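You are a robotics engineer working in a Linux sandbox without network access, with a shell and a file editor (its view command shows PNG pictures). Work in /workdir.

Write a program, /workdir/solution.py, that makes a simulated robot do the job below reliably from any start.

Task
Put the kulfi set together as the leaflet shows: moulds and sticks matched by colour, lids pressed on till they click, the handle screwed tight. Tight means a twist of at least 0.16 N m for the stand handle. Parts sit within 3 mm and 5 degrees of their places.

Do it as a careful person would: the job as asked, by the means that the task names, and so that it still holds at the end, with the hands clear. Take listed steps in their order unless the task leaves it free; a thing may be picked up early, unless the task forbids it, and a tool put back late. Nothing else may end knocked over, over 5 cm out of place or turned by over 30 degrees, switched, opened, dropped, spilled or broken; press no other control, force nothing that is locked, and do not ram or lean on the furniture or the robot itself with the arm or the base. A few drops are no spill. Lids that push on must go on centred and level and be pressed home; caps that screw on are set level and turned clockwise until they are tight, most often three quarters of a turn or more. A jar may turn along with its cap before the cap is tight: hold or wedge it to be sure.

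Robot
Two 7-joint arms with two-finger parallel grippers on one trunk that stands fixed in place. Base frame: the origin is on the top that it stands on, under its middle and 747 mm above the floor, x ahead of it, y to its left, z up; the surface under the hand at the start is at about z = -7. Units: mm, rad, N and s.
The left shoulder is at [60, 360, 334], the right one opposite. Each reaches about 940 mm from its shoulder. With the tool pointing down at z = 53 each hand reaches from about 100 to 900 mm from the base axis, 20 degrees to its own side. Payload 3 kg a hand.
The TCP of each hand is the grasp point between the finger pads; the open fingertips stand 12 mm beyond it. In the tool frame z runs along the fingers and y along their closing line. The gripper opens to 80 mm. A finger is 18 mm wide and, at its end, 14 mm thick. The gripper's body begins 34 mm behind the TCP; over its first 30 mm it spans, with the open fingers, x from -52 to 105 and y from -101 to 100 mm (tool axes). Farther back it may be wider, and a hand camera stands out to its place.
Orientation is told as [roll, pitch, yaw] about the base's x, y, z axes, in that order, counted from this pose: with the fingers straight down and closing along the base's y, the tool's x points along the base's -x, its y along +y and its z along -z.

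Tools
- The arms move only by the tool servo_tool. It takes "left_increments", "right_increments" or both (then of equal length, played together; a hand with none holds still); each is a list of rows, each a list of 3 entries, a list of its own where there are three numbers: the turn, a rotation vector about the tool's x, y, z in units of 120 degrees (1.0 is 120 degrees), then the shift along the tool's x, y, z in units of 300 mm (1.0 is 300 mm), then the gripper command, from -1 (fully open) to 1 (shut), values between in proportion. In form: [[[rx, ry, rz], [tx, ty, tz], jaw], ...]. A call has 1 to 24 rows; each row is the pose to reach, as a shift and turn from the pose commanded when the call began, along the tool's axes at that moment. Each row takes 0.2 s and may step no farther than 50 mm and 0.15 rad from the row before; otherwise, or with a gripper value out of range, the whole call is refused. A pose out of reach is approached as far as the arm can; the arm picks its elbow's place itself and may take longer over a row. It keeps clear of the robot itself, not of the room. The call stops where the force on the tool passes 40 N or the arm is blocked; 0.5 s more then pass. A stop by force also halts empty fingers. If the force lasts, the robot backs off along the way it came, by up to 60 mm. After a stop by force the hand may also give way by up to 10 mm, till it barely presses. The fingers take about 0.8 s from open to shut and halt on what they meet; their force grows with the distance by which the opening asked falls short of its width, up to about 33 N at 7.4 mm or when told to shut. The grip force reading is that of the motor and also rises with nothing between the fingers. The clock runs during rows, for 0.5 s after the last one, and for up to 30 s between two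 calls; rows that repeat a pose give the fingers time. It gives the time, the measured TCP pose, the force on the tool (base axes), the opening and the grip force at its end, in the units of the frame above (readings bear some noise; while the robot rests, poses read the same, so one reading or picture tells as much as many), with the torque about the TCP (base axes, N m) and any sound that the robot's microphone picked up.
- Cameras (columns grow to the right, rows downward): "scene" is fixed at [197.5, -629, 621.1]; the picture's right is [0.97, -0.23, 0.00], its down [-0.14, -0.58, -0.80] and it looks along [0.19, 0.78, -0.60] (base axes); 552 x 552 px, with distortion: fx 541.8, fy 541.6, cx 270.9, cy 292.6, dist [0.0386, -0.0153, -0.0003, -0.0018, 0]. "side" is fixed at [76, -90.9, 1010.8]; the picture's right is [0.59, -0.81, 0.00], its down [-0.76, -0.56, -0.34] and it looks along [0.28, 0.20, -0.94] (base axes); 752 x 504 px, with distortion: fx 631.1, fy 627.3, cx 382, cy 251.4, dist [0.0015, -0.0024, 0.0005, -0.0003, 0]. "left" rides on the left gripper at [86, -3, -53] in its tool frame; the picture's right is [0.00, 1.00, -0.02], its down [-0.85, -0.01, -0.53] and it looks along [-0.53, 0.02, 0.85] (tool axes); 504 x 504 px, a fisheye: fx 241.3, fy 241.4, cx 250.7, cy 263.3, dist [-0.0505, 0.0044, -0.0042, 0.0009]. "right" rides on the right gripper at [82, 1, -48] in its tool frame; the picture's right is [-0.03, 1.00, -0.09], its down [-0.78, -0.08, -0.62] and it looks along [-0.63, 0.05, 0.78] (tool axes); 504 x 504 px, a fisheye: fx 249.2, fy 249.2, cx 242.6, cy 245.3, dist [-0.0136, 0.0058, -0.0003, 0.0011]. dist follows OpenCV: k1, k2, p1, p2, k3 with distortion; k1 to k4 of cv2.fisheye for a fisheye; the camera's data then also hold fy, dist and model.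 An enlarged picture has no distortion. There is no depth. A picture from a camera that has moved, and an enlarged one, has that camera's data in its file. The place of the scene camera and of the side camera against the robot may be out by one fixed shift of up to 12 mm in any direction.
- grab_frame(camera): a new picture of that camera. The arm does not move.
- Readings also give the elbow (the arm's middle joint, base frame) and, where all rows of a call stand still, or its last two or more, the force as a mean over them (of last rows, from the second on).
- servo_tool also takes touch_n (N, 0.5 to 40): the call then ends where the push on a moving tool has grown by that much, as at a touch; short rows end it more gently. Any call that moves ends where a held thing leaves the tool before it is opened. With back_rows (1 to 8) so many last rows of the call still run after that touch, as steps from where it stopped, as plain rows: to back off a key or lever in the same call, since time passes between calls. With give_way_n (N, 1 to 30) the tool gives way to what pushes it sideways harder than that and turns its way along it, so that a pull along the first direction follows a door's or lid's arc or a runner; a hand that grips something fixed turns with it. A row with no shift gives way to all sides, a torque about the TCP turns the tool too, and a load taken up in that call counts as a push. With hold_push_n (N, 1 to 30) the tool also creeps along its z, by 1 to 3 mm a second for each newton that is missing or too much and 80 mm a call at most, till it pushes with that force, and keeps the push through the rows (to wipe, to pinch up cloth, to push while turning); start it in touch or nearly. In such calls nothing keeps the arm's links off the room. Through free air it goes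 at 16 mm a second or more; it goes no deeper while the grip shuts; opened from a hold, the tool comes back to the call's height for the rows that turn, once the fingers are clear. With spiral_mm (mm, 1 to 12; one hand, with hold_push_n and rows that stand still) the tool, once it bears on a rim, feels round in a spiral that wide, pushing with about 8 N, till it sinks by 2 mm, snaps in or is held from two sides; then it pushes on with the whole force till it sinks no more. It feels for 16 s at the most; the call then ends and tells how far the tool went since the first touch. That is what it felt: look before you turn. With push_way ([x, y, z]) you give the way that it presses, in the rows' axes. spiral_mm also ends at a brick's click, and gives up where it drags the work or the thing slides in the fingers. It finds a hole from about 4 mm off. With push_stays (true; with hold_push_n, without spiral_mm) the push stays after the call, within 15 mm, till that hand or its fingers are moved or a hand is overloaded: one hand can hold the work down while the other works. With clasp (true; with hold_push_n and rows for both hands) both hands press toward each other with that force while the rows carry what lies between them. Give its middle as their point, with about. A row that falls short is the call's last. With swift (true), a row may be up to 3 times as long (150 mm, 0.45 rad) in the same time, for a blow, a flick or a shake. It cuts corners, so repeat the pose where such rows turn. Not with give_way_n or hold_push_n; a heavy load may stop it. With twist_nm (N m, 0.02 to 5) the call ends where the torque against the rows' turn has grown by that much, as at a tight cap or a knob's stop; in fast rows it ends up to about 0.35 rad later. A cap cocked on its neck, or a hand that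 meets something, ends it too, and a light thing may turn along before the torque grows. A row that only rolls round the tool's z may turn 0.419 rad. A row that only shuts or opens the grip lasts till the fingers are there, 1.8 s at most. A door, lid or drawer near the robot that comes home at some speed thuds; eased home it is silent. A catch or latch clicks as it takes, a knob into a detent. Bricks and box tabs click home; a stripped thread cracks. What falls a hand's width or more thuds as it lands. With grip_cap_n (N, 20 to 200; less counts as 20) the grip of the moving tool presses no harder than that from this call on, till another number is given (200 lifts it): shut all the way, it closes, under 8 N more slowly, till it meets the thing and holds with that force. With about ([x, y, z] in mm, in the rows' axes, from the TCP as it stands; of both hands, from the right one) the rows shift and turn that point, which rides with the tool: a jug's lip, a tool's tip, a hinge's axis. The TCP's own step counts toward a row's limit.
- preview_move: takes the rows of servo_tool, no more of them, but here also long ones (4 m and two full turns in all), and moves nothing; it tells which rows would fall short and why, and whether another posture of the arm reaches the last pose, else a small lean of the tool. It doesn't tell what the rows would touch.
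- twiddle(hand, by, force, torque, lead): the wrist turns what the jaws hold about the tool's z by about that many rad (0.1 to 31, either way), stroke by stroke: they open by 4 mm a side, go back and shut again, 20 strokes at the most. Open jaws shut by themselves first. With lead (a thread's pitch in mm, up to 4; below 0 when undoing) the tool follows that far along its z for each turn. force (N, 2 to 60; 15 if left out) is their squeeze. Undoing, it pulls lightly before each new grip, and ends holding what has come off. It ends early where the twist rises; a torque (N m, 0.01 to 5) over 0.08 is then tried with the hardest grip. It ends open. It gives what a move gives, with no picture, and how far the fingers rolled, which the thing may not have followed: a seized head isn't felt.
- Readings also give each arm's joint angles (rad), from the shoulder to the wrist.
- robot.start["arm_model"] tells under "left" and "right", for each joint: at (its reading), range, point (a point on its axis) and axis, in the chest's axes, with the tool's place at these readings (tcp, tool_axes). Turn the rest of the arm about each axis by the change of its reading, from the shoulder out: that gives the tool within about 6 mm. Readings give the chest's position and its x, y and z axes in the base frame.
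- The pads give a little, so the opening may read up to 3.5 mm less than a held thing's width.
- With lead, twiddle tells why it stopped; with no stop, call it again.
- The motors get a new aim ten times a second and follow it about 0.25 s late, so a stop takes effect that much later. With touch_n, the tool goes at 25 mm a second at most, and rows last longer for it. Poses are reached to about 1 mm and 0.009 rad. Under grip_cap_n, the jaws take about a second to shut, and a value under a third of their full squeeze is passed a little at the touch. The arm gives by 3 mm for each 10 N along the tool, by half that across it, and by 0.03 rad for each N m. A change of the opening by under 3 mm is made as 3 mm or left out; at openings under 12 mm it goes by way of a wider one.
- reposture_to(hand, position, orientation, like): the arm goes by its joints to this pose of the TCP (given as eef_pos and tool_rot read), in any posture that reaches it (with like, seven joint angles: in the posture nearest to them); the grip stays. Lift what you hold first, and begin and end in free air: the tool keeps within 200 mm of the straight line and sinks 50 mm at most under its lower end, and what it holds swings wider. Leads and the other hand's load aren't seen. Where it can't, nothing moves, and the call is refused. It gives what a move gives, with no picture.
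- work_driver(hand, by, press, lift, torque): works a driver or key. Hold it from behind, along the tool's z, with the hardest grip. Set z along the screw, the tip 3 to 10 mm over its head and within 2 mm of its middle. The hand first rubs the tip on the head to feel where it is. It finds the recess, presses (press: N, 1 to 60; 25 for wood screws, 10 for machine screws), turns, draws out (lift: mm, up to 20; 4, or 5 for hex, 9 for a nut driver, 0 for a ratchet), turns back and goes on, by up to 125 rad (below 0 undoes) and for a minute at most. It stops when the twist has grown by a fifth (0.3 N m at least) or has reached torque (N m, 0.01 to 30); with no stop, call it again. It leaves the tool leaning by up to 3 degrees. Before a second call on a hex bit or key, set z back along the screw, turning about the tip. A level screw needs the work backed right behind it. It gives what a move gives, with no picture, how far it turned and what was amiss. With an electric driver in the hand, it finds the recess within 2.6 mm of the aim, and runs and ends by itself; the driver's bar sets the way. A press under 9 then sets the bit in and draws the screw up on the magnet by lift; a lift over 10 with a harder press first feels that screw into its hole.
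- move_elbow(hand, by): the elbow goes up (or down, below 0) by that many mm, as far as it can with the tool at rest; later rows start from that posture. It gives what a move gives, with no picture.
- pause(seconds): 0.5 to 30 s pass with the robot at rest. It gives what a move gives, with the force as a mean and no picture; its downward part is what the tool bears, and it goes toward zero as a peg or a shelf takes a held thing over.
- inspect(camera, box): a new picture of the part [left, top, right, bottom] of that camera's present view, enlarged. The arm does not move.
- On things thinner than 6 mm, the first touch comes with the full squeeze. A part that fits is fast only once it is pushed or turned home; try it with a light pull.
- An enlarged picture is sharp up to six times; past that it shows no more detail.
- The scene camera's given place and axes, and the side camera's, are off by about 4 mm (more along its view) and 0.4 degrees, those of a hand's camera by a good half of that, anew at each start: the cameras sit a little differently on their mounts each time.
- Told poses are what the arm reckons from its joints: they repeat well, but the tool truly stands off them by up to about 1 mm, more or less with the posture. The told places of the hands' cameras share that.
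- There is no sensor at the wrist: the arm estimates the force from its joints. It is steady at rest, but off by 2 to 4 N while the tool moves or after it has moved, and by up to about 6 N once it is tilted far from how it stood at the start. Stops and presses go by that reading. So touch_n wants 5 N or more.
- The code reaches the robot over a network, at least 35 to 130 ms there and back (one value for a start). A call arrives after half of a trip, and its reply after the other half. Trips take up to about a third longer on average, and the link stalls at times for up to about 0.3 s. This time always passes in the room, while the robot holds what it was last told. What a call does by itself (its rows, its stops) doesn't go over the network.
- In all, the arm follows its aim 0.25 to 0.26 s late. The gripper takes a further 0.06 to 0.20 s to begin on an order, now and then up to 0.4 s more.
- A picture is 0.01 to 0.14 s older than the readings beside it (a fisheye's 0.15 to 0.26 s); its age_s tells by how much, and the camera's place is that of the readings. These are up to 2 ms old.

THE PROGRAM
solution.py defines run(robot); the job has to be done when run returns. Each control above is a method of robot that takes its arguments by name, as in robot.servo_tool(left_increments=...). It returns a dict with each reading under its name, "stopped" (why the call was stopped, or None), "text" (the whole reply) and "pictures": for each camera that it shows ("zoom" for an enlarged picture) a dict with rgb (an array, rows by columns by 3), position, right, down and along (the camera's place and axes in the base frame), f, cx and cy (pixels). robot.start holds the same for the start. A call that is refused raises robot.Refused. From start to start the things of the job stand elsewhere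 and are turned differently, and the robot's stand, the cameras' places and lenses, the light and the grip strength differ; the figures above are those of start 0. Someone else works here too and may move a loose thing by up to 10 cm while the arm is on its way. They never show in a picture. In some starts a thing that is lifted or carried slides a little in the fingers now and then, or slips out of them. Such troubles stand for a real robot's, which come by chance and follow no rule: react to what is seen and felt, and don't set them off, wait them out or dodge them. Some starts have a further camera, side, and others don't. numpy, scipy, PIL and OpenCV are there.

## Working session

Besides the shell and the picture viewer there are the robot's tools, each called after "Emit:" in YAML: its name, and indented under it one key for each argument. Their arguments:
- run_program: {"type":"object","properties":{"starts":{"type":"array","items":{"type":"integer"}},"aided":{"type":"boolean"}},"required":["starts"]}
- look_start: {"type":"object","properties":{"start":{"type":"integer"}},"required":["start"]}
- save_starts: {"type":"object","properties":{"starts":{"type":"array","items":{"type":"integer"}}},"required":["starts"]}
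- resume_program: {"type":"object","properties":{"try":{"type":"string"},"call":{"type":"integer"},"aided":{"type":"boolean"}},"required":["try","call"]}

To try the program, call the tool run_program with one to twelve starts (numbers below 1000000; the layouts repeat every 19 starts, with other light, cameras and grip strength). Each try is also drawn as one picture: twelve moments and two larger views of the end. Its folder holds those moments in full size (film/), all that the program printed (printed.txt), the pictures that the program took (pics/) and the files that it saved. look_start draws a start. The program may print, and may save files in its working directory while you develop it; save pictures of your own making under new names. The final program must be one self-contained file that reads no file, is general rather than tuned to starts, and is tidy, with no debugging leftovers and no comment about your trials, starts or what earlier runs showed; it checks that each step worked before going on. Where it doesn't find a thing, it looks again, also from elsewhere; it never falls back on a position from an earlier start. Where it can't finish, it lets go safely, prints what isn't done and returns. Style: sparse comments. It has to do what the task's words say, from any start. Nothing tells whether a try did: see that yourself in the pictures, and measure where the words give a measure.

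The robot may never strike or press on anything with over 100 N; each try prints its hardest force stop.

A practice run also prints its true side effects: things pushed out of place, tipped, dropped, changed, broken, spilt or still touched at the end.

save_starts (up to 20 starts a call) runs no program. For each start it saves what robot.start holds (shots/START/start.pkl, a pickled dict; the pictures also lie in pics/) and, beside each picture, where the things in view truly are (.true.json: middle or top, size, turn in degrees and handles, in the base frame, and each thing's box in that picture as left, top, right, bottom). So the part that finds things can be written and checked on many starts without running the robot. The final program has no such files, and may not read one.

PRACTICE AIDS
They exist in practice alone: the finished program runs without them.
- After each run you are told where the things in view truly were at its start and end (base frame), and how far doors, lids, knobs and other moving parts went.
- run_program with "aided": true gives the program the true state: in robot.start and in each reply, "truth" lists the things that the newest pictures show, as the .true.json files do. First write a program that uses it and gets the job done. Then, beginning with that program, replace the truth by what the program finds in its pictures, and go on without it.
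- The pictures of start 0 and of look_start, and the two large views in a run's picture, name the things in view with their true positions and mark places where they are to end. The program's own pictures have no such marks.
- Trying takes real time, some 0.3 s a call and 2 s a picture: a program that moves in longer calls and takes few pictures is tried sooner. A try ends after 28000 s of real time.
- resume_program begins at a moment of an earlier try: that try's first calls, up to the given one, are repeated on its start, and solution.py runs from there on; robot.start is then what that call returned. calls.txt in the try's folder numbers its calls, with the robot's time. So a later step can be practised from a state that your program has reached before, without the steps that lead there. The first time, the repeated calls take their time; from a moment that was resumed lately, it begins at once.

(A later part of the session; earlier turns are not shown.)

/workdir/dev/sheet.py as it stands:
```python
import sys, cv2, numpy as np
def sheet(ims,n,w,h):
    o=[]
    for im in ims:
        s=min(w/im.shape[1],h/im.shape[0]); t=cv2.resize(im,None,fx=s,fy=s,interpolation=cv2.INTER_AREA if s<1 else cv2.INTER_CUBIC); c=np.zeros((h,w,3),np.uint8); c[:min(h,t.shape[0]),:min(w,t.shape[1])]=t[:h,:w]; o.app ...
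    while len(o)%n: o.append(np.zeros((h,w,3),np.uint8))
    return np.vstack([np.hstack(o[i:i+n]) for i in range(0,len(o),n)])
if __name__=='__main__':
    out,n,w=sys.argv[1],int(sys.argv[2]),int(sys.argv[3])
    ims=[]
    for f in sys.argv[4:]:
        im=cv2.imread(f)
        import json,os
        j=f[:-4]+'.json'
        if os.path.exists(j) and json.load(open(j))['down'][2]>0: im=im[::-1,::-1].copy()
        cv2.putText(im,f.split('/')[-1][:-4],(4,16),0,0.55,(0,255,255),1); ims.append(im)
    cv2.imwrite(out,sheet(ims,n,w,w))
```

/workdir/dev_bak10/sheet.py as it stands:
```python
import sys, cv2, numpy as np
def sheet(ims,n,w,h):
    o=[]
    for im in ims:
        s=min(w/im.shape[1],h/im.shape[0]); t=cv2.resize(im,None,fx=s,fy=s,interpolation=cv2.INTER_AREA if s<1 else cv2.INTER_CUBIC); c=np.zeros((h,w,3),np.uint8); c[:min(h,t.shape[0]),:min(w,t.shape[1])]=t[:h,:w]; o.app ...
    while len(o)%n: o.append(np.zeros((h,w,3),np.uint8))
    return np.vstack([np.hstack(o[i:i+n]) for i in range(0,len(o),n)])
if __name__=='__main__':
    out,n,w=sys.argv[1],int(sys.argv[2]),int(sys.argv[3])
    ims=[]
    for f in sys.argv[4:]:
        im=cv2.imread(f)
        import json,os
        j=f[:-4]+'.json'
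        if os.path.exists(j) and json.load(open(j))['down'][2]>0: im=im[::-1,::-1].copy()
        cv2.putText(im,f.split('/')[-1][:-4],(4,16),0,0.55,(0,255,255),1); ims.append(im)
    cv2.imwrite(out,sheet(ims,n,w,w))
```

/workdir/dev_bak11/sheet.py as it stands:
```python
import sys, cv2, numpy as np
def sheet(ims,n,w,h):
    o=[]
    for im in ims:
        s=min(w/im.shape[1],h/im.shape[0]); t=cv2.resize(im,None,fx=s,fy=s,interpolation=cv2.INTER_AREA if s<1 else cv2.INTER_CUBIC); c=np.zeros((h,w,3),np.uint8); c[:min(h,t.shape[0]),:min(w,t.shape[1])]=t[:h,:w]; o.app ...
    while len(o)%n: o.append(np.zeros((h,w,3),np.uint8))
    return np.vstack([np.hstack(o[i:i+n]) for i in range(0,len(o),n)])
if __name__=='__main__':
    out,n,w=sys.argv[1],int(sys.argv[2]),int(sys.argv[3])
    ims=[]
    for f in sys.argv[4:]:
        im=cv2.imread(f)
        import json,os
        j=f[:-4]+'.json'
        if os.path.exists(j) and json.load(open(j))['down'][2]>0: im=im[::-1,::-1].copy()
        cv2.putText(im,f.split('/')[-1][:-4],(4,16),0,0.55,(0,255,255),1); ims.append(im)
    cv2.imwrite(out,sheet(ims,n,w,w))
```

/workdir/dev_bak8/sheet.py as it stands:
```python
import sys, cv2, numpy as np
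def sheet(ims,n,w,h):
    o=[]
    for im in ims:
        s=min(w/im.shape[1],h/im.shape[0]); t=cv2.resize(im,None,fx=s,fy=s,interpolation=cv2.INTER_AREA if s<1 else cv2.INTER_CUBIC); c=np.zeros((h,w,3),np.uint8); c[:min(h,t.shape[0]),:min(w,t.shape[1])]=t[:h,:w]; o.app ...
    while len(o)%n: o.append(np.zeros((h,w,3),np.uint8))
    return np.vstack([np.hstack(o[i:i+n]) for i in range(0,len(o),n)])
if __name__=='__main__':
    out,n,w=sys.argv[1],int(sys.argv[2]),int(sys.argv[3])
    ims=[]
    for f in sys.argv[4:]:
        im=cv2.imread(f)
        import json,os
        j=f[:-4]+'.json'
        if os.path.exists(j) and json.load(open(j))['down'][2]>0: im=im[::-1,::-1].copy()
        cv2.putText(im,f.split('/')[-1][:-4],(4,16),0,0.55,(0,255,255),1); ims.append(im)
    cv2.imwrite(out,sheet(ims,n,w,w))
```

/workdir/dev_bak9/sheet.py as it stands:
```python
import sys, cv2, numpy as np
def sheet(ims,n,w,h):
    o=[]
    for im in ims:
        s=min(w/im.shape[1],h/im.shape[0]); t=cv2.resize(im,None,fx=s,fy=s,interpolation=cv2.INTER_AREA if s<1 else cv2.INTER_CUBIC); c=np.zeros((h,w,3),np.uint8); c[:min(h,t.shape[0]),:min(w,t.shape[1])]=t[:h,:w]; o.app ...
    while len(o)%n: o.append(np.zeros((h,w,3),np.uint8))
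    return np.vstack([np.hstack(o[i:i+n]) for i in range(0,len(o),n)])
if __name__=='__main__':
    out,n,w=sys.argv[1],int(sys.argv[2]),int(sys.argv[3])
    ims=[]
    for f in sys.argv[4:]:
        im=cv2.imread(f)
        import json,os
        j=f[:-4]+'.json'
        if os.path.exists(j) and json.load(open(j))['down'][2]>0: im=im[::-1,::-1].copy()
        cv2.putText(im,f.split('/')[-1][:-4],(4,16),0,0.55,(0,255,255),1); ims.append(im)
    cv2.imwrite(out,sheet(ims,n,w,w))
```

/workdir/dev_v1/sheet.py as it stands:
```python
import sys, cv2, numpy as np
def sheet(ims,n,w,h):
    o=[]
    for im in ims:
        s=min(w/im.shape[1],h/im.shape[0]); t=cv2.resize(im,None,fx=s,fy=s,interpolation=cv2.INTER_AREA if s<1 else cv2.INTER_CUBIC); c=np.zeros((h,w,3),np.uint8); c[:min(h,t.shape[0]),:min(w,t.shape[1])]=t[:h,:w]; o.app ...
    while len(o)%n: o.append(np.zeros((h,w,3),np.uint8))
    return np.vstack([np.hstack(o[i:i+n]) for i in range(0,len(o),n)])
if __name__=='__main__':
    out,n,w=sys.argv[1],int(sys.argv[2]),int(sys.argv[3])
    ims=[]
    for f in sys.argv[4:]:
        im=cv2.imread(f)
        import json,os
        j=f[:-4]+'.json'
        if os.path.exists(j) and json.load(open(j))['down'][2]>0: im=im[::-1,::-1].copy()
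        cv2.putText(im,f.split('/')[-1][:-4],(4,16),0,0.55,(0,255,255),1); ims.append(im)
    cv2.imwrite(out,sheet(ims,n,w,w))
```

```bash
cd /workdir && cat dev/b_vision.py
```

```text
# Hue, its tolerance and the least saturation, after white balance.
HUES = {"pink": (340, 22, 0.17), "yellow": (46, 12, 0.3), "green": (128, 36, 0.17), "blue": (218, 16, 0.4)}
# Typical shifts and turns by which a camera's mount, and a told pose of the arm, are off.
MOUNT_ERROR = np.repeat([2.5, 0.006], 3)
POSE_ERROR = np.repeat([0.4, 0.0012], 3)
QUALITY = itemgetter(1)


def sample(image, pixels):
    flat = pixels.reshape(-1, 2).astype(np.float32)
    grid = np.pad(flat, ((0, -len(flat) % 512), (0, 0))).reshape(-1, 512, 2)
    if not grid.size:
        return np.zeros(pixels.shape[:-1] + image.shape[2:], np.float32)
    values = cv2.remap(image, grid, None, cv2.INTER_LINEAR, borderMode=cv2.BORDER_REPLICATE)
    return values.reshape((-1,) + image.shape[2:])[:len(flat)].reshape(pixels.shape[:-1] + image.shape[2:])


class Camera:
    """A lens, pinhole or fisheye, at a place. The columns of `axes` are right, down and along."""

    def __init__(self, picture, position, axes):
        self.position, self.axes = position, axes
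        self.focal = np.array([picture["f"], picture.get("fy", picture["f"])], float)
        self.middle = np.array([picture["cx"], picture["cy"]], float)
        self.fisheye = picture["dist"] if picture.get("model") == "fisheye" else None
        self.size = np.array(picture["rgb"].shape[1::-1])

    def bend(self, angle):
        if self.fisheye is None:
            return np.tan(np.minimum(angle, 1.5))
        return angle * np.polyval(np.r_[self.fisheye[::-1], 1], angle ** 2)

    def project(self, points):
        local = (points - self.position) @ self.axes
        radius = np.maximum(np.hypot(local[..., 0], local[..., 1]), 1e-9)
        gain = self.bend(np.arctan2(radius, local[..., 2])) / radius
        return self.middle + self.focal * local[..., :2] * gain[..., None]

    def rays(self, pixels):
        flat = (pixels - self.middle) / self.focal
        angles = np.linspace(0, 1.5, 600)
        angle = np.interp(np.linalg.norm(flat, axis=-1), self.bend(angles), angles)[..., None]
        return np.concatenate([unit(flat) * np.sin(angle), np.cos(angle)], axis=-1) @ self.axes.T


class View(Camera):
    """A hand camera's picture. `grey` is the colour that white has in it."""

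    def __init__(self, picture, position, axes, tool, opening, grey):
        super().__init__(picture, position, axes)
        self.tool, self.opening, self.colour_blind = tool, opening, False
        raw = picture["rgb"].astype(np.float32)
        self.rgb = cv2.GaussianBlur(raw * (grey.mean() / grey).astype(np.float32), (0, 0), 0.8)
        self.free = self.free_pixels(raw)

    def free_pixels(self, raw):
        """1 where the picture shows anything, 0 along its dark border."""
        _, patches = cv2.connectedComponents((cv2.blur(raw.max(2), (5, 5)) < 6).astype(np.uint8))
        corners = patches[[0, 0, -1, -1], [0, -1, 0, -1]]
        lit = (~np.isin(patches, corners[corners > 0])).astype(np.uint8)
        return cv2.erode(lit, np.ones((9, 9)), borderValue=0).astype(np.float32)

    def behind_hand(self, points):
        place, axes = self.tool
        eye = (self.position - place) @ axes
        way = (points - self.position) @ axes + 1e-9
        hidden = np.zeros(points.shape[:-1], bool)
        for low, high in hand_boxes(self.opening):
            a, b = (low - 1.2 - eye) / way, (high + 1.2 - eye) / way
            enter, leave = np.minimum(a, b).max(-1), np.maximum(a, b).min(-1)
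            hidden |= (enter < leave) & (enter < 1) & (leave > 0)
        return hidden

    def mask_hand(self, held=()):
        """Takes the hand and what it holds out of `free`, for pictures of things that all lie beyond them."""
        pixels = np.stack(np.meshgrid(*[np.arange(1.5, n, 4) for n in self.size]), axis=-1)
        hand = self.behind_hand(self.position + 300 * self.rays(pixels)).astype(np.uint8)
        for part in held:
            cv2.fillConvexPoly(hand, cv2.convexHull((self.project(part.hull()) / 4).astype(np.int32)), 1)
        hand = cv2.resize(cv2.dilate(hand, np.ones((3, 3))), self.free.shape[::-1])
        self.free = self.free * (1 - hand)

    def without(self, bodies, margin=1):
        view, free = copy.copy(self), self.free.copy()
        for body in bodies:
            cv2.fillConvexPoly(free, cv2.convexHull(np.rint(self.project(body.hull())).astype(np.int32)), 0)
        view.free = cv2.erode(free, np.ones((margin, margin)))
        return view

    def of_held(self, share):
        """The view in which a part looks round that the fingers press to this share of its width.

        It takes no heed of colour, because a held part is seen at a glancing angle, where it mirrors the room.
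        """
        place, closing = self.tool[0], self.tool[1][:, 1]
        warp = np.eye(3) - (1 - share) * np.outer(closing, closing)
        view = copy.copy(self)
        view.position = place + np.linalg.solve(warp, self.position - place)
        view.axes, view.opening, view.colour_blind = warp @ self.axes, self.opening / share, True
        return view

    def mask(self, colour, least=0.0, slack=1.0):
        hue, saturation, value = cv2.split(cv2.cvtColor(self.rgb, cv2.COLOR_RGB2HSV))
        if colour == "white":
            return ((saturation < 0.16 + (slack - 1) / 2) & (value > 40)).astype(np.float32)
        middle, width, floor = HUES[colour]
        near = np.abs((hue - middle + 180) % 360 - 180) < width * slack
        return (near & (saturation > max(floor, least) / slack) & (saturation * value > 5)).astype(np.float32)

    def shows(self, points, own, blockers):
        shown = (sample(self.free, self.project(points)) > 0.99) & ~self.behind_hand(points)
        steps = np.r_[0.4, 0.8, 1.3, np.arange(2, 12), np.arange(12, 200, 2.5)]
        for body in own:
            shown &= self.passes(points, body, -0.12, steps) | body.contains(points, -0.8)
        for body in blockers:
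            shown &= self.passes(points, body, 0.0, steps)
        return shown

    def passes(self, points, body, grow, steps):
        """Whether the line of sight to each point misses the body."""
        way = unit(self.position - points)
        clear = np.linalg.norm(np.cross(body.centre - points, way), axis=1) > np.hypot(body.radius, body.height / 2)
        rows = np.flatnonzero(~clear)
        steps = np.minimum(steps, np.linalg.norm(self.position - points[rows], axis=1)[:, None])
        clear[rows] = ~body.contains(points[rows, None] + steps[..., None] * way[rows, None], grow).any(1)
        return clear

    def edges(self, thing, blockers, reach):
        """The strongest edges across the outline: its points and normals, their offsets in mm and weights."""
        points, tangents, colours = thing.outline(self.position)
        keep = self.shows(points, thing.solids(), blockers)
        points, tangents, colours = points[keep], tangents[keep], colours[keep]
        normals = unit(np.cross(tangents, points - self.position))
        pixel = self.pixel_size(thing.centre)
        step = pixel / 2
        offsets = np.arange(-reach - 3 * pixel, reach + 3 * pixel, step)
        lines = points[:, None] + normals[:, None] * offsets[:, None]
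        strips = [self.project(lines + tangents[:, None] * pixel * k) for k in (0, -1.5, 1.5)]
        profile = np.mean([sample(self.rgb, strip) for strip in strips], axis=0)
        slope = np.linalg.norm(profile[:, 2:] - profile[:, :-2], axis=-1)
        before, here, after = slope[:, :-2], slope[:, 1:-1], slope[:, 2:]
        place = offsets[2:-2] + step * np.clip((after - before) / (2 * (2 * here - before - after) + 1e-6), -1, 1)
        tinted = np.ones(profile.shape[:2], np.float32)
        for colour in () if self.colour_blind else set(colours):
            near = cv2.dilate(self.mask(colour, slack=1.3), np.ones((5, 5)))
            tinted[colours == colour] = sample(near * self.free, strips[0][colours == colour])
        weight = np.maximum(here - 0.8, 0)
        weight = weight / (weight + 3) * ((here >= before) & (here > after)) * tinted[:, 2:-2]
        best = np.argsort(-weight, axis=1)[:, :6]
        return points, normals, np.take_along_axis(place, best, 1), np.take_along_axis(weight, best, 1)

    def agreement(self, part):
        """How strong the edges are on the part's outline. Its ends, which tell most of its pose, count for half."""
        points, _, offsets, weights = self.edges(part, (), 1.2)
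        match = (weights * np.exp(-0.5 * (offsets / 0.3) ** 2)).max(1)
        level = (points - part.foot) @ part.axis / part.height
        zones = level < 0.02, level < 0.5, level > 0.5, level > 0.99
        return np.mean([match[zone].sum() / (zone.sum() + 1) for zone in zones])

    def pixel_size(self, point):
        across = unit(np.cross(point - self.position, self.axes[:, 1]))
        return 1 / np.linalg.norm(self.project(point + across) - self.project(point))


def freedom(shift, spin, axes=np.eye(3)):
    """Typical errors along and about three axes, as rows of (shift, turn)."""
    rows = np.zeros((6, 6))
    rows[:3, :3], rows[3:, 3:] = (axes * shift).T, (axes * spin).T
    return rows[np.r_[shift, spin] > 0]


def fit_outline(views, thing, moves, blockers=(), pivot=None):
    """Moves `thing` until its outline lies on the pictures' edges. Also gives the share that does."""
    pivot = thing.centre if pivot is None else pivot
    fine = max(0.15 if len(views) == 1 else 0.3, 0.7 * min(view.pixel_size(thing.centre) for view in views))
    spread = np.linalg.norm(moves[:, :3], axis=1).max() + 50 * np.linalg.norm(moves[:, 3:], axis=1).max()
    random = np.random.default_rng(0)
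    state = np.zeros(len(moves))

    def placed():
        twist = state @ moves
        return thing.moved(twist[:3], twist[3:], pivot)

    for reach in (min(2.5 * spread, 14) + 1, 3.0, 1.2):
        edges = [view.edges(placed(), blockers, reach) for view in views]
        points, normals, offsets, weights = map(np.vstack, zip(*edges))
        if len(points) < 25:
            return thing, 0.0
        slopes = np.c_[normals, np.cross(points - pivot, normals)] @ moves.T
        offsets = offsets + (slopes @ state)[:, None]
        if reach > 3:
            pool, some = state[None], slice(None, None, len(points) // 700 + 1)
            for width, blur in ((1.2, spread / 4), (0.35, spread / 8), (0.12, spread / 16)):
                tries = pool[random.integers(len(pool), size=700)] + width * random.normal(size=(700, len(moves)))
                miss = (offsets[some] - (tries @ slopes[some].T)[..., None]).astype(np.float32) / max(blur, 2 * fine)
                score = (weights[some] / (1 + miss ** 2)).max(-1).mean(-1) - 0.002 * (tries ** 2).sum(1)
                pool = tries[np.argsort(-score)[:20]]
            state = pool[0]
        for blur in np.array([3, 3, 2, 2, 1.5, 1.2, 1.2]) * fine:
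            miss = offsets - (slopes @ state)[:, None]
            trust = weights * np.exp(-0.5 * (miss / blur) ** 2)
            rows, best = np.arange(len(points)), trust.argmax(1)
            weighted = slopes.T * trust[rows, best] / (3 * fine) ** 2
            state = np.linalg.solve(weighted @ slopes + np.eye(len(moves)), weighted @ offsets[rows, best])
    miss = np.abs(offsets - (slopes @ state)[:, None])
    return placed(), float(((miss < 2 * fine) & (weights > 0.25)).any(1).mean())


def fit_held(view, part, squash, slack):
    """Fits a part that is between the fingers, which may press it to a share of its width."""
    view, (place, axes) = view.of_held(squash), view.tool
    moves = freedom(slack * np.array([1, 0.3, 1.5]), slack * np.array([0.012, 0.025, 0.012]), axes)
    part, _ = fit_outline([view], part, moves, pivot=place + PAD_MIDDLE * axes[:, 2])
    return part, view.agreement(part)


def between_pads(view, part, squash):
    """Whether the part lies against both pads without reaching into them."""
    place, axes = view.tool
    return all(part.contains(place + box_points(low - grow, high + grow, 2) @ axes.T, 0).any() == (grow > 0)
               for low, high in hand_boxes((view.opening + PAD_GIVE) / squash)[:2] for grow in (2, -2.5))


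def search_held(view, part, squash):
    """Finds a held part that may have slid out along its axis and swung round between the fingers."""
    place, axes = view.tool
    guesses = [part.moved(-slide * part.axis, 0 * UP, place).moved(0, angle * axes[:, 1], place)
               for angle in np.arange(-0.8, 0.9, 0.16) for slide in np.arange(0, part.height / 3, 8)]
    for count, slack in ((6, 3.5), (3, 3.5), (1, 1.5)):
        fits = sorted((fit_held(view, guess, squash, slack) for guess in guesses), key=QUALITY, reverse=True)
        guesses = [found for found, _ in fits if between_pads(view, found, squash)][:count] or [part]
    return guesses[0]


def ground_grid(bounds, step, height):
    xs, ys = (np.arange(low, high, step) for low, high in bounds)
    return np.stack(np.meshgrid(xs, ys, [height], indexing="ij"), axis=-1)[:, :, 0]


def search_stand(view, bounds, known=None):
    """The likeliest place in one picture of the six coloured rings, or of the lids that cover them."""
    step, pad = 2.5, 32
    table, scale = (known.foot[2], known.scale) if known else (-5.0, 1.04)
    grid = ground_grid(bounds, step, table + scale * PLATE_HEIGHT)
    pixels = view.project(grid)
    radius = step * np.hypot(*np.mgrid[-14:15, -14:15]) / scale
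    band, around = (radius > RING_INNER - 1) & (radius < RING_OUTER + 1), (radius > 29) & (radius < 33)
    bare = around if known and known.fitted else around | (radius < 13)

    def vote(image, inside, outside):
        kernel = (inside / inside.sum() - outside / outside.sum()).astype(np.float32)
        return np.pad(cv2.filter2D(image, -1, kernel), pad)

    votes = {colour: vote(sample(view.mask(colour) * view.free, pixels), band, bare) for colour in RING_COLOURS}
    votes[None] = np.max(list(votes.values()), axis=0)
    colours = [None] * 6
    if known:
        colours = ["white" if ("lid", ring) in known.fitted else colour for ring, colour in enumerate(known.colours)]
        tops = view.project(grid + scale * (SEAT_HEIGHT["lid"] + 11 - PLATE_HEIGHT) * UP)
        votes["white"] = vote(np.log(sample(view.rgb, tops).min(2) + 10), radius < 22, around).clip(0, 1)
    yaws = known.yaw + np.radians(np.arange(-88, 89, 4)) if known else np.radians(np.arange(0, 60, 3))
    rows, columns = grid.shape[:2]
    best = (-np.inf,)
    for size in (scale,) if known else scale * np.arange(0.88, 1.13, 0.04):
        for yaw in yaws:
            cells = pad + np.rint(size * RING_PITCH / step * heading(yaw + np.arange(6) * np.pi / 3)).astype(int)
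            total = sum(votes[c][i:i + rows, j:j + columns] for c, (i, j, _) in zip(colours, cells))
            if total.max() > best[0]:
                best = total.max(), np.unravel_index(total.argmax(), total.shape), cells, yaw, size
    _, (row, column), cells, yaw, size = best
    if not known:
        colours = [max(RING_COLOURS, key=lambda c: votes[c][row + i, column + j]) for i, j, _ in cells]
    stand = Stand(grid[row, column] - size * PLATE_HEIGHT * UP, yaw, size, colours)
    if known:
        stand.fitted = known.fitted
    return stand


def colour_match(views, stand):
    """How much of each ring shows in its colour. Under their lids, the rings differ in nothing else."""
    rings = [circle(centre, UP, stand.scale * (RING_INNER + RING_OUTER) / 2, 24)[0] for centre in stand.ring_centres()]
    return sum(sample(view.mask(colour) * view.free, view.project(ring)).mean()
               for view in views for ring, colour in zip(rings, stand.colours))


class PartSearch:
    """Scores poses of one sort of part against several pictures. `model` stands on the table.

    Whatever already shows in the `background` pictures is no part.
    """

    HEAD_FROM = {"stick": 75.32, "handle": 68}
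    LEAST_SATURATION = {"yellow": 0.58, "pink": 0.27, "green": 0.28}

    def __init__(self, model, views, blockers, background=None):
        self.model, self.views, self.blockers = model, views, blockers
        self.earlier = background and PartSearch(model, background, [])
        head = model.levels >= model.scale * self.HEAD_FROM.get(model.kind, 0)
        self.radii, self.levels = model.radii[head], model.levels[head]
        self.middle = (self.levels[0] + self.levels[-1]) / 2
        self.maps = [self.prepare(view) for view in views]

    def prepare(self, view):
        """Maps of the part's colour, of its contrast, of the pixels that count and of where its head could be."""
        pixel = view.pixel_size(view.position + view.axes[:, 2] * (view.position - self.model.foot)[2])
        fill = contrast = view.mask(self.model.colour, self.LEAST_SATURATION.get(self.model.colour, 0))
        if self.model.colour == "white":
            contrast = np.log(view.rgb.min(2) + 10) / 0.3
            around = cv2.morphologyEx(contrast, cv2.MORPH_OPEN, np.ones((int(70 / pixel) | 1,) * 2))
            fill = cv2.morphologyEx(fill * (contrast > around + 0.5), cv2.MORPH_CLOSE,
                                    np.ones((int(7 / pixel) | 1,) * 2))
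        free = view.without(body for body in self.blockers if body.colour == self.model.colour).free
        width = max(int(self.radii.max() / pixel), 1)
        return fill, contrast, free, cv2.blur(fill * free, (width, width))

    def unblocked(self, view, heads):
        clear = sample(view.free, view.project(heads)) > 0.5
        for body in self.blockers:
            clear &= view.passes(heads, body, 0.0, np.arange(5, 200, 8.0))
        return clear

    def coloured(self, heads):
        """Those places at which most of the pictures show the part's colour."""
        hits = np.array([sample(maps[3], view.project(heads)) > 0.6 for view, maps in zip(self.views, self.maps)])
        heads, hits = heads[hits.sum(0) >= 2], hits[:, hits.sum(0) >= 2]
        misses = ~hits & np.array([self.unblocked(view, heads) for view in self.views])
        return heads[hits.sum(0) >= misses.sum(0) - 1]

    def score(self, heads, axes):
        angles = np.linspace(0, 2 * np.pi, 14, endpoint=False)[:, None]
        first = 0.35 if self.model.kind == "stick" else 0.1
        spine = np.linspace(first, 0.95, 10)[:, None] * self.model.height - self.middle
        scores = []
        for view, (fill, contrast, free, _) in zip(self.views, self.maps):
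            way = unit(heads - view.position)
            side = unit(np.cross(way, axes + 1e-4))
            out = np.cos(angles) * side[:, None] + np.sin(angles) * np.cross(way, side)[:, None]
            along = (out * axes[:, None]).sum(-1, keepdims=True)
            flat = out - along * axes[:, None]
            extreme = (along * self.levels + np.linalg.norm(flat, axis=-1, keepdims=True) * self.radii).argmax(-1)
            rim = (heads[:, None] + (self.levels[extreme] - self.middle)[..., None] * axes[:, None]
                   + self.radii[extreme][..., None] * unit(flat))
            inner = view.project(rim - 1.5 * out + 2.5 * unit(heads[:, None] - rim))
            outer = view.project(rim + 3.5 * out)
            core = view.project(heads[:, None] + spine * axes[:, None])
            if self.model.kind == "lid":
                core = view.project(0.6 * rim + 0.4 * heads[:, None])
            edge = sample(fill, inner) * np.clip(sample(contrast, inner) - sample(contrast, outer), 0, 1)
            free_edge, free_core = sample(free, outer), sample(view.free, core)
            value = (0.6 * (edge * free_edge).sum(1) / (free_edge.sum(1) + 1e-3)
                     + 0.4 * (sample(fill, core) * free_core).sum(1) / (free_core.sum(1) + 1e-3))
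            scores.append(np.where((free_edge.mean(1) > 0.7) & self.unblocked(view, heads), value, -1))
        scores = -np.sort(-np.array(scores), axis=0)[:3]
        weights = (scores >= 0) * np.array([1, 1, 0.5])[:len(scores), None]
        score = (scores * weights).sum(0) / np.maximum(weights.sum(0), 1.7)
        return score - np.maximum(self.earlier.score(heads, axes) - 0.3, 0) if self.earlier else score

    def standing(self, bounds):
        """Best places, as (score, body), for the part upright on a tray."""
        heads = self.coloured(ground_grid(bounds, 4, self.model.foot[2] + TRAY_FLOOR + self.middle).reshape(-1, 3))
        scores, found = self.score(heads, np.tile(UP, (len(heads), 1))), []
        nudges = ground_grid([(-3, 4)] * 2, 1, 0).reshape(-1, 3)
        while scores.max(initial=0) > 0.35 and len(found) < 12:
            near = heads[scores.argmax()] + nudges
            values = self.score(near, np.tile(UP, (len(near), 1)))
            best = near[values >= values.max() - 0.02].mean(0)
            found.append((values.max(), self.model.at(best - self.middle * UP)))
            scores[np.linalg.norm(heads - best, axis=1) < max(self.radii.max(), 14)] = 0
        return found

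    def tumbled(self, bounds, hints=()):
        """Best poses, as (score, body), for the part lying any way on the table or on other things."""
        table, random = self.model.foot[2], np.random.default_rng(0)
        heads = np.vstack([self.coloured(ground_grid(bounds, 5, table + z).reshape(-1, 3)) for z in range(8, 140, 5)])
        raised = np.linalg.norm((heads - self.model.foot)[:, :2], axis=1) < 135
        heads = heads[(raised | (heads[:, 2] < table + 65))
                      & ~np.any([body.contains(heads, 0) for body in self.blockers], axis=0)]
        if not len(heads):
            return []

        def rate(poses):
            places, axes = poses[:, :3], unit(poses[:, 3:])
            lowest = (places[:, 2:] + (self.model.levels - self.middle) * axes[:, 2:]
                      - self.model.radii * np.hypot(axes[:, :1], axes[:, 1:2])).min(1)
            return self.score(places, axes) - np.interp(lowest - table, [-30, -1, 5, 15], [1, 0, 0, 0.05])

        poses = np.c_[heads[random.integers(len(heads), size=8000)], 30 * unit(random.normal(size=(8000, 3)))]
        scores = rate(poses)
        seeds = [np.r_[part.foot + self.middle * part.axis, 30 * part.axis] for _, part in hints]
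        for _ in range(30):
            seeds.append(poses[scores.argmax()])
            scores[np.linalg.norm(poses - seeds[-1], axis=1) < 20] = -1
        seeds = np.array(seeds)
        for width in (5, 4, 3, 2, 1.5, 1):
            poses = seeds[:, None] + width * random.normal(size=(len(seeds), 60, 6)) * (np.arange(60) > 0)[:, None]
            scores = rate(poses.reshape(-1, 6)).reshape(len(seeds), -1)
            seeds = poses[np.arange(len(seeds)), scores.argmax(1)]
        found = []
        for row in np.argsort(-scores.max(1)):
            axis = unit(seeds[row, 3:])
            part = self.model.at(seeds[row, :3] - self.middle * axis, axis)
            rivals = [other for _, other in found if np.linalg.norm(part.centre - other.centre) < 25]
            if len(rivals) < 4 and not any(map(part.resembles, rivals)):
                found.append((scores[row].max(), part))
        return found[:8]

    def refined(self, options):
        """The options with their outlines fitted, scored also by that fit."""
        fits = [fit_outline(self.views, part, freedom([2.5] * 3, [0.07] * 3), self.blockers) for _, part in options]
        scores = [max(score, *self.score((part.foot + self.middle * part.axis)[None], part.axis[None]))
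                  for (score, _), (part, _) in zip(options, fits)]
        return [((score + quality) / 2, part) for score, (part, quality) in zip(scores, fits)]


def find_parts(views, wanted, stand, bounds, mistakes, background):
    """The loose parts, the clearest first, so that the rest is searched for behind them.

    Gives those that stand on a tray and those that seem to have fallen.
    """
    missing, standing, fallen = Counter(wanted), [], []
    for plain, least in ((True, 0.85), (False, 0.6)):
        for kind, colour in +missing:
            model = Body(kind, colour, stand.scale, stand.foot)
            search = PartSearch(model, views, stand.solids() + standing + fallen, background)
            upright = [(score, part) for score, part in search.standing(bounds)
                       if np.linalg.norm(part.foot - stand.foot) > stand.radius]
            options = [(score, part, standing) for score, part in (upright if plain else search.refined(upright))]
            if not plain:
                seats = [(0.7, model.at(stand.point(ring, SEAT_HEIGHT[kind] + lift)))
                         for ring in stand.ready(kind) for lift in (0, 8)]
                options += [(score - 0.1, part, fallen)
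                            for score, part in search.refined(search.tumbled(bounds, upright) + seats)]
            options = [(score - 0.15 * sum(map(part.resembles, mistakes)), part, group)
                       for score, part, group in options]
            for score, part, group in sorted(options, key=lambda option: -option[0]):
                if score >= least and missing[kind, colour] and not any(map(part.overlaps, standing + fallen)):
                    group.append(part)
                    missing[kind, colour] -= 1
    return standing, fallen


def adjust(stand, sightings):
    """Fits the stand and both cameras' errors to sightings (camera, view, ring centres as seen).

    Also gives the worst misfit, as a multiple of what is typical.
    """

    def model(state):
        return Stand(stand.foot + state[:3], stand.yaw + state[3] / 100, stand.scale + state[4] / 100, stand.colours)

    def misses(state):
        centres, rows = model(state).ring_centres(), [state[:5] / 30, state[5:]]
        errors = state[5:].reshape(-1, 6)
        for (camera, view, seen), wobble in zip(sightings, errors[2:]):
            error = errors[camera] * MOUNT_ERROR + wobble * POSE_ERROR
            rays = unit(((centres - view.position) @ view.axes - error[:3]) @ turn(error[3:]))
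            rows.append((rays - unit((seen - view.position) @ view.axes)).ravel() / 0.0006)
        return np.concatenate(rows)

    fit = least_squares(misses, np.zeros(17 + 6 * len(sightings)), loss="soft_l1", f_scale=2)
    return model(fit.x), fit.x[5:17].reshape(2, 6) * MOUNT_ERROR, np.abs(fit.fun).max()


def roughness(views, grid, radius):
    """For each point of a 2 mm grid on the table, the strongest edge near it in the view that shows the fewest."""
    disc = cv2.getStructuringElement(cv2.MORPH_ELLIPSE, (int(radius) | 1,) * 2)
    least = np.full(grid.shape[:2], np.inf)
    for view in views:
        pixels = view.project(grid)
        ground = cv2.GaussianBlur(np.log(sample(view.rgb, pixels) + 25), (0, 0), 1)
        edge = np.hypot(*np.gradient(ground, axis=(0, 1))).max(2)
        edge[(sample(view.free, pixels) < 1) | (unit(view.position - grid)[..., 2] < 0.7)] = 1
        least = np.minimum(least, cv2.dilate(edge, disc))
    return least


def find_ledges(views, bodies, bounds, table):
    """A map, in 1 mm cells, of the edges that show on the table between the bodies."""
    rough = roughness([view.without(bodies, 7) for view in views], ground_grid(bounds, 2, table + 9), 3)
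    return ((rough > 0.06) & (rough < 1)).repeat(2, axis=0).repeat(2, axis=1)


def leaflet_foot(views, stand):
    """The least x of the leaflet, whose foot is the first long straight edge behind the stand."""
    x, y, z = stand.foot
    grid = ground_grid(((x + stand.radius, x + 400), (y - 90, y + 90)), 2, z)
    rough = roughness(views, grid, 3) > 0.04
    columns = np.arange(rough.shape[1])
    for row in range(10, len(rough) - 10):
        for slope in np.arange(-0.2, 0.21, 0.02):
            if rough[row + np.rint(slope * (columns - columns.mean())).astype(int), columns].mean() > 0.9:
                return grid[row, 0, 0] - 150 * abs(slope)
    return 0.0
```

```bash
cd /workdir && ls runs/036_start1011/pics/*.png | sed 's/.*\///' | sort -n | awk -F_ '$1>=980 && $1<=1160' | tr '\n' ' '
```

```text
985_right.png 986_zoom.png 997_left.png 998_zoom.png 1001_zoom.png 1011_left.png 1012_zoom.png 1013_zoom.png 1014_zoom.png 1020_left.png 1021_zoom.png 1022_zoom.png 1023_zoom.png 1029_left.png 1030_zoom.png 1031_zoom.png 1032_zoom.png 1037_left.png 1038_zoom.png 1039_zoom.png 1040_zoom.png 1045_left.png 1046_zoom.png 1047_zoom.png 1048_zoom.png 1053_left.png 1054_zoom.png 1055_zoom.png 1056_zoom.png 1062_left.png 1063_zoom.png 1064_zoom.png 1065_zoom.png 1072_left.png 1073_zoom.png 1074_zoom.png 1075_zoom.png 1079_zoom.png 1080_zoom.png 1081_zoom.png 1089_left.png 1094_left.png 1099_left.png 1108_right.png 1113_right.png 1118_right.png 1129_left.png 1130_zoom.png 1131_zoom.png 1132_zoom.png 1137_left.png 1138_zoom.png 1139_zoom.png 1140_zoom.png 1151_left.png 1156_left.png 
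```

```bash
cd /workdir && P=runs/036_start1011/pics; python dev/sheet.py my/a.png 4 330 $P/{997_left,1001_zoom,1011_left,1012_zoom,1021_zoom,1030_zoom,1038_zoom,1046_zoom,1054_zoom,1063_zoom,1073_zoom,1079_zoom,1089_left,1129_left,1130_zoom,1137_left}.png
```

```text
(no output)
```

View /workdir/my/a.png

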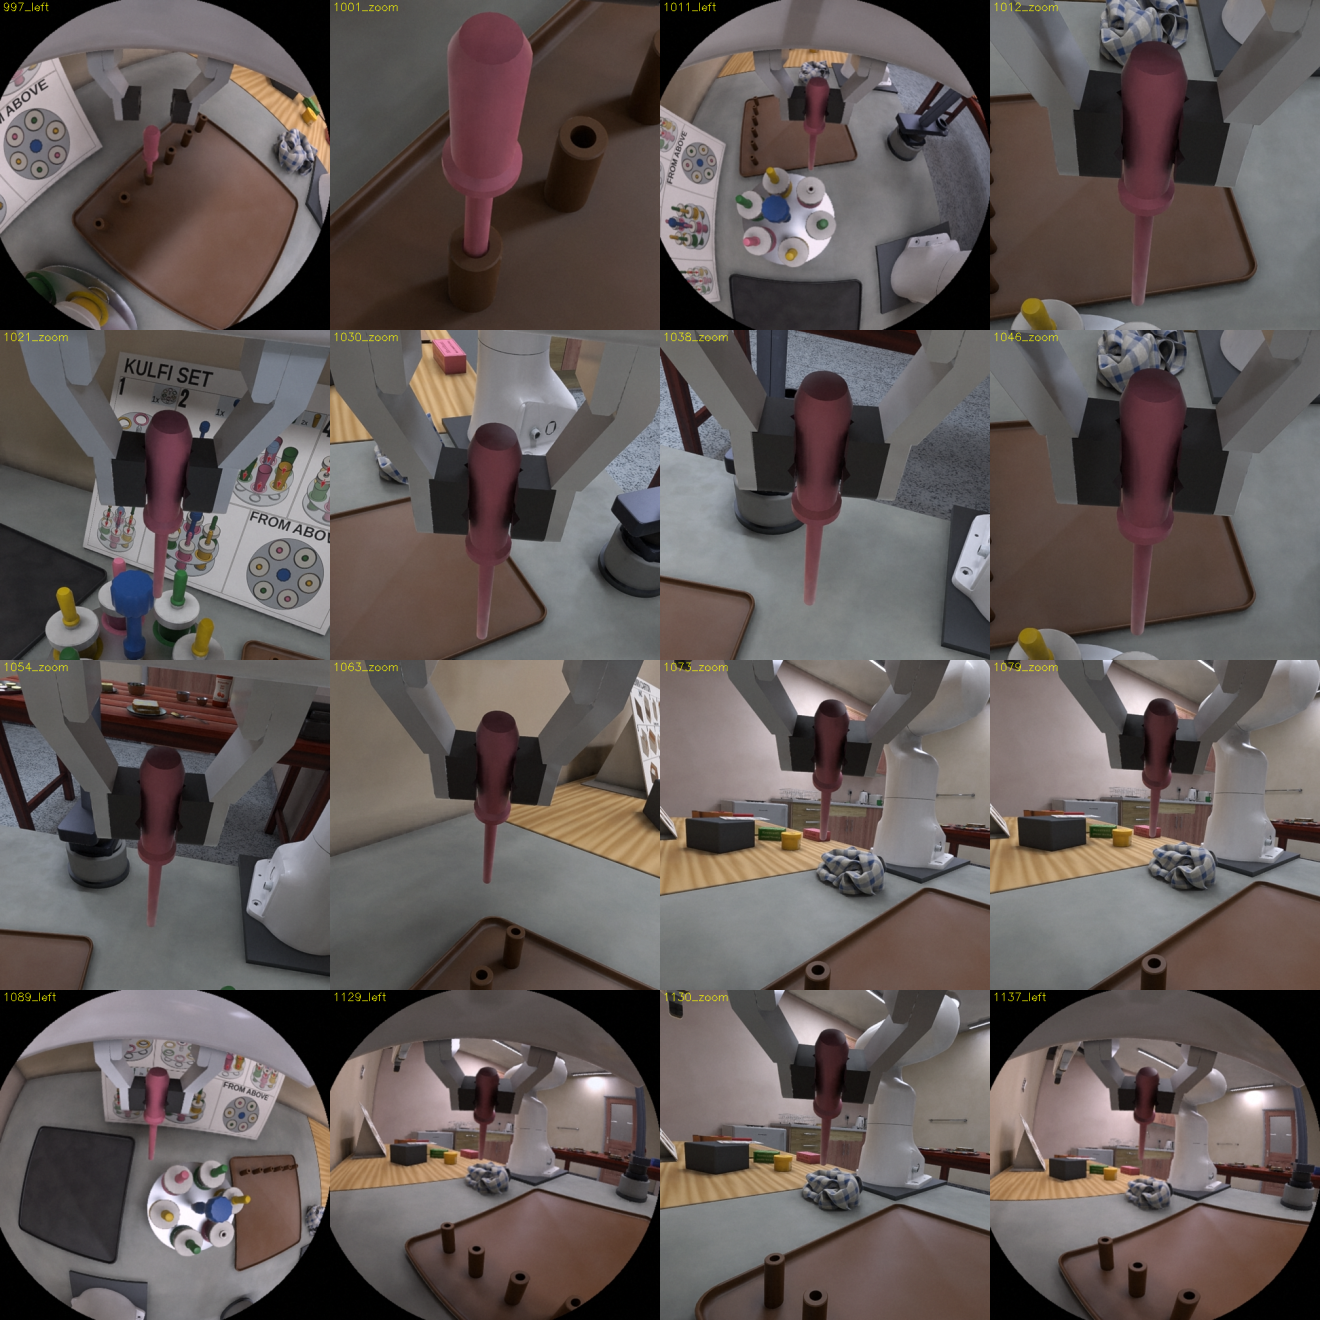

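Emit:
save_starts:
  starts: [1011,1012]

```text
shots/1011: start.pkl, pics/000_scene.true.json, pics/000_right.true.json, pics/000_left.true.json, pics/000_side.true.json
shots/1012: start.pkl, pics/000_scene.true.json, pics/000_right.true.json, pics/000_left.true.json, pics/000_side.true.json
```

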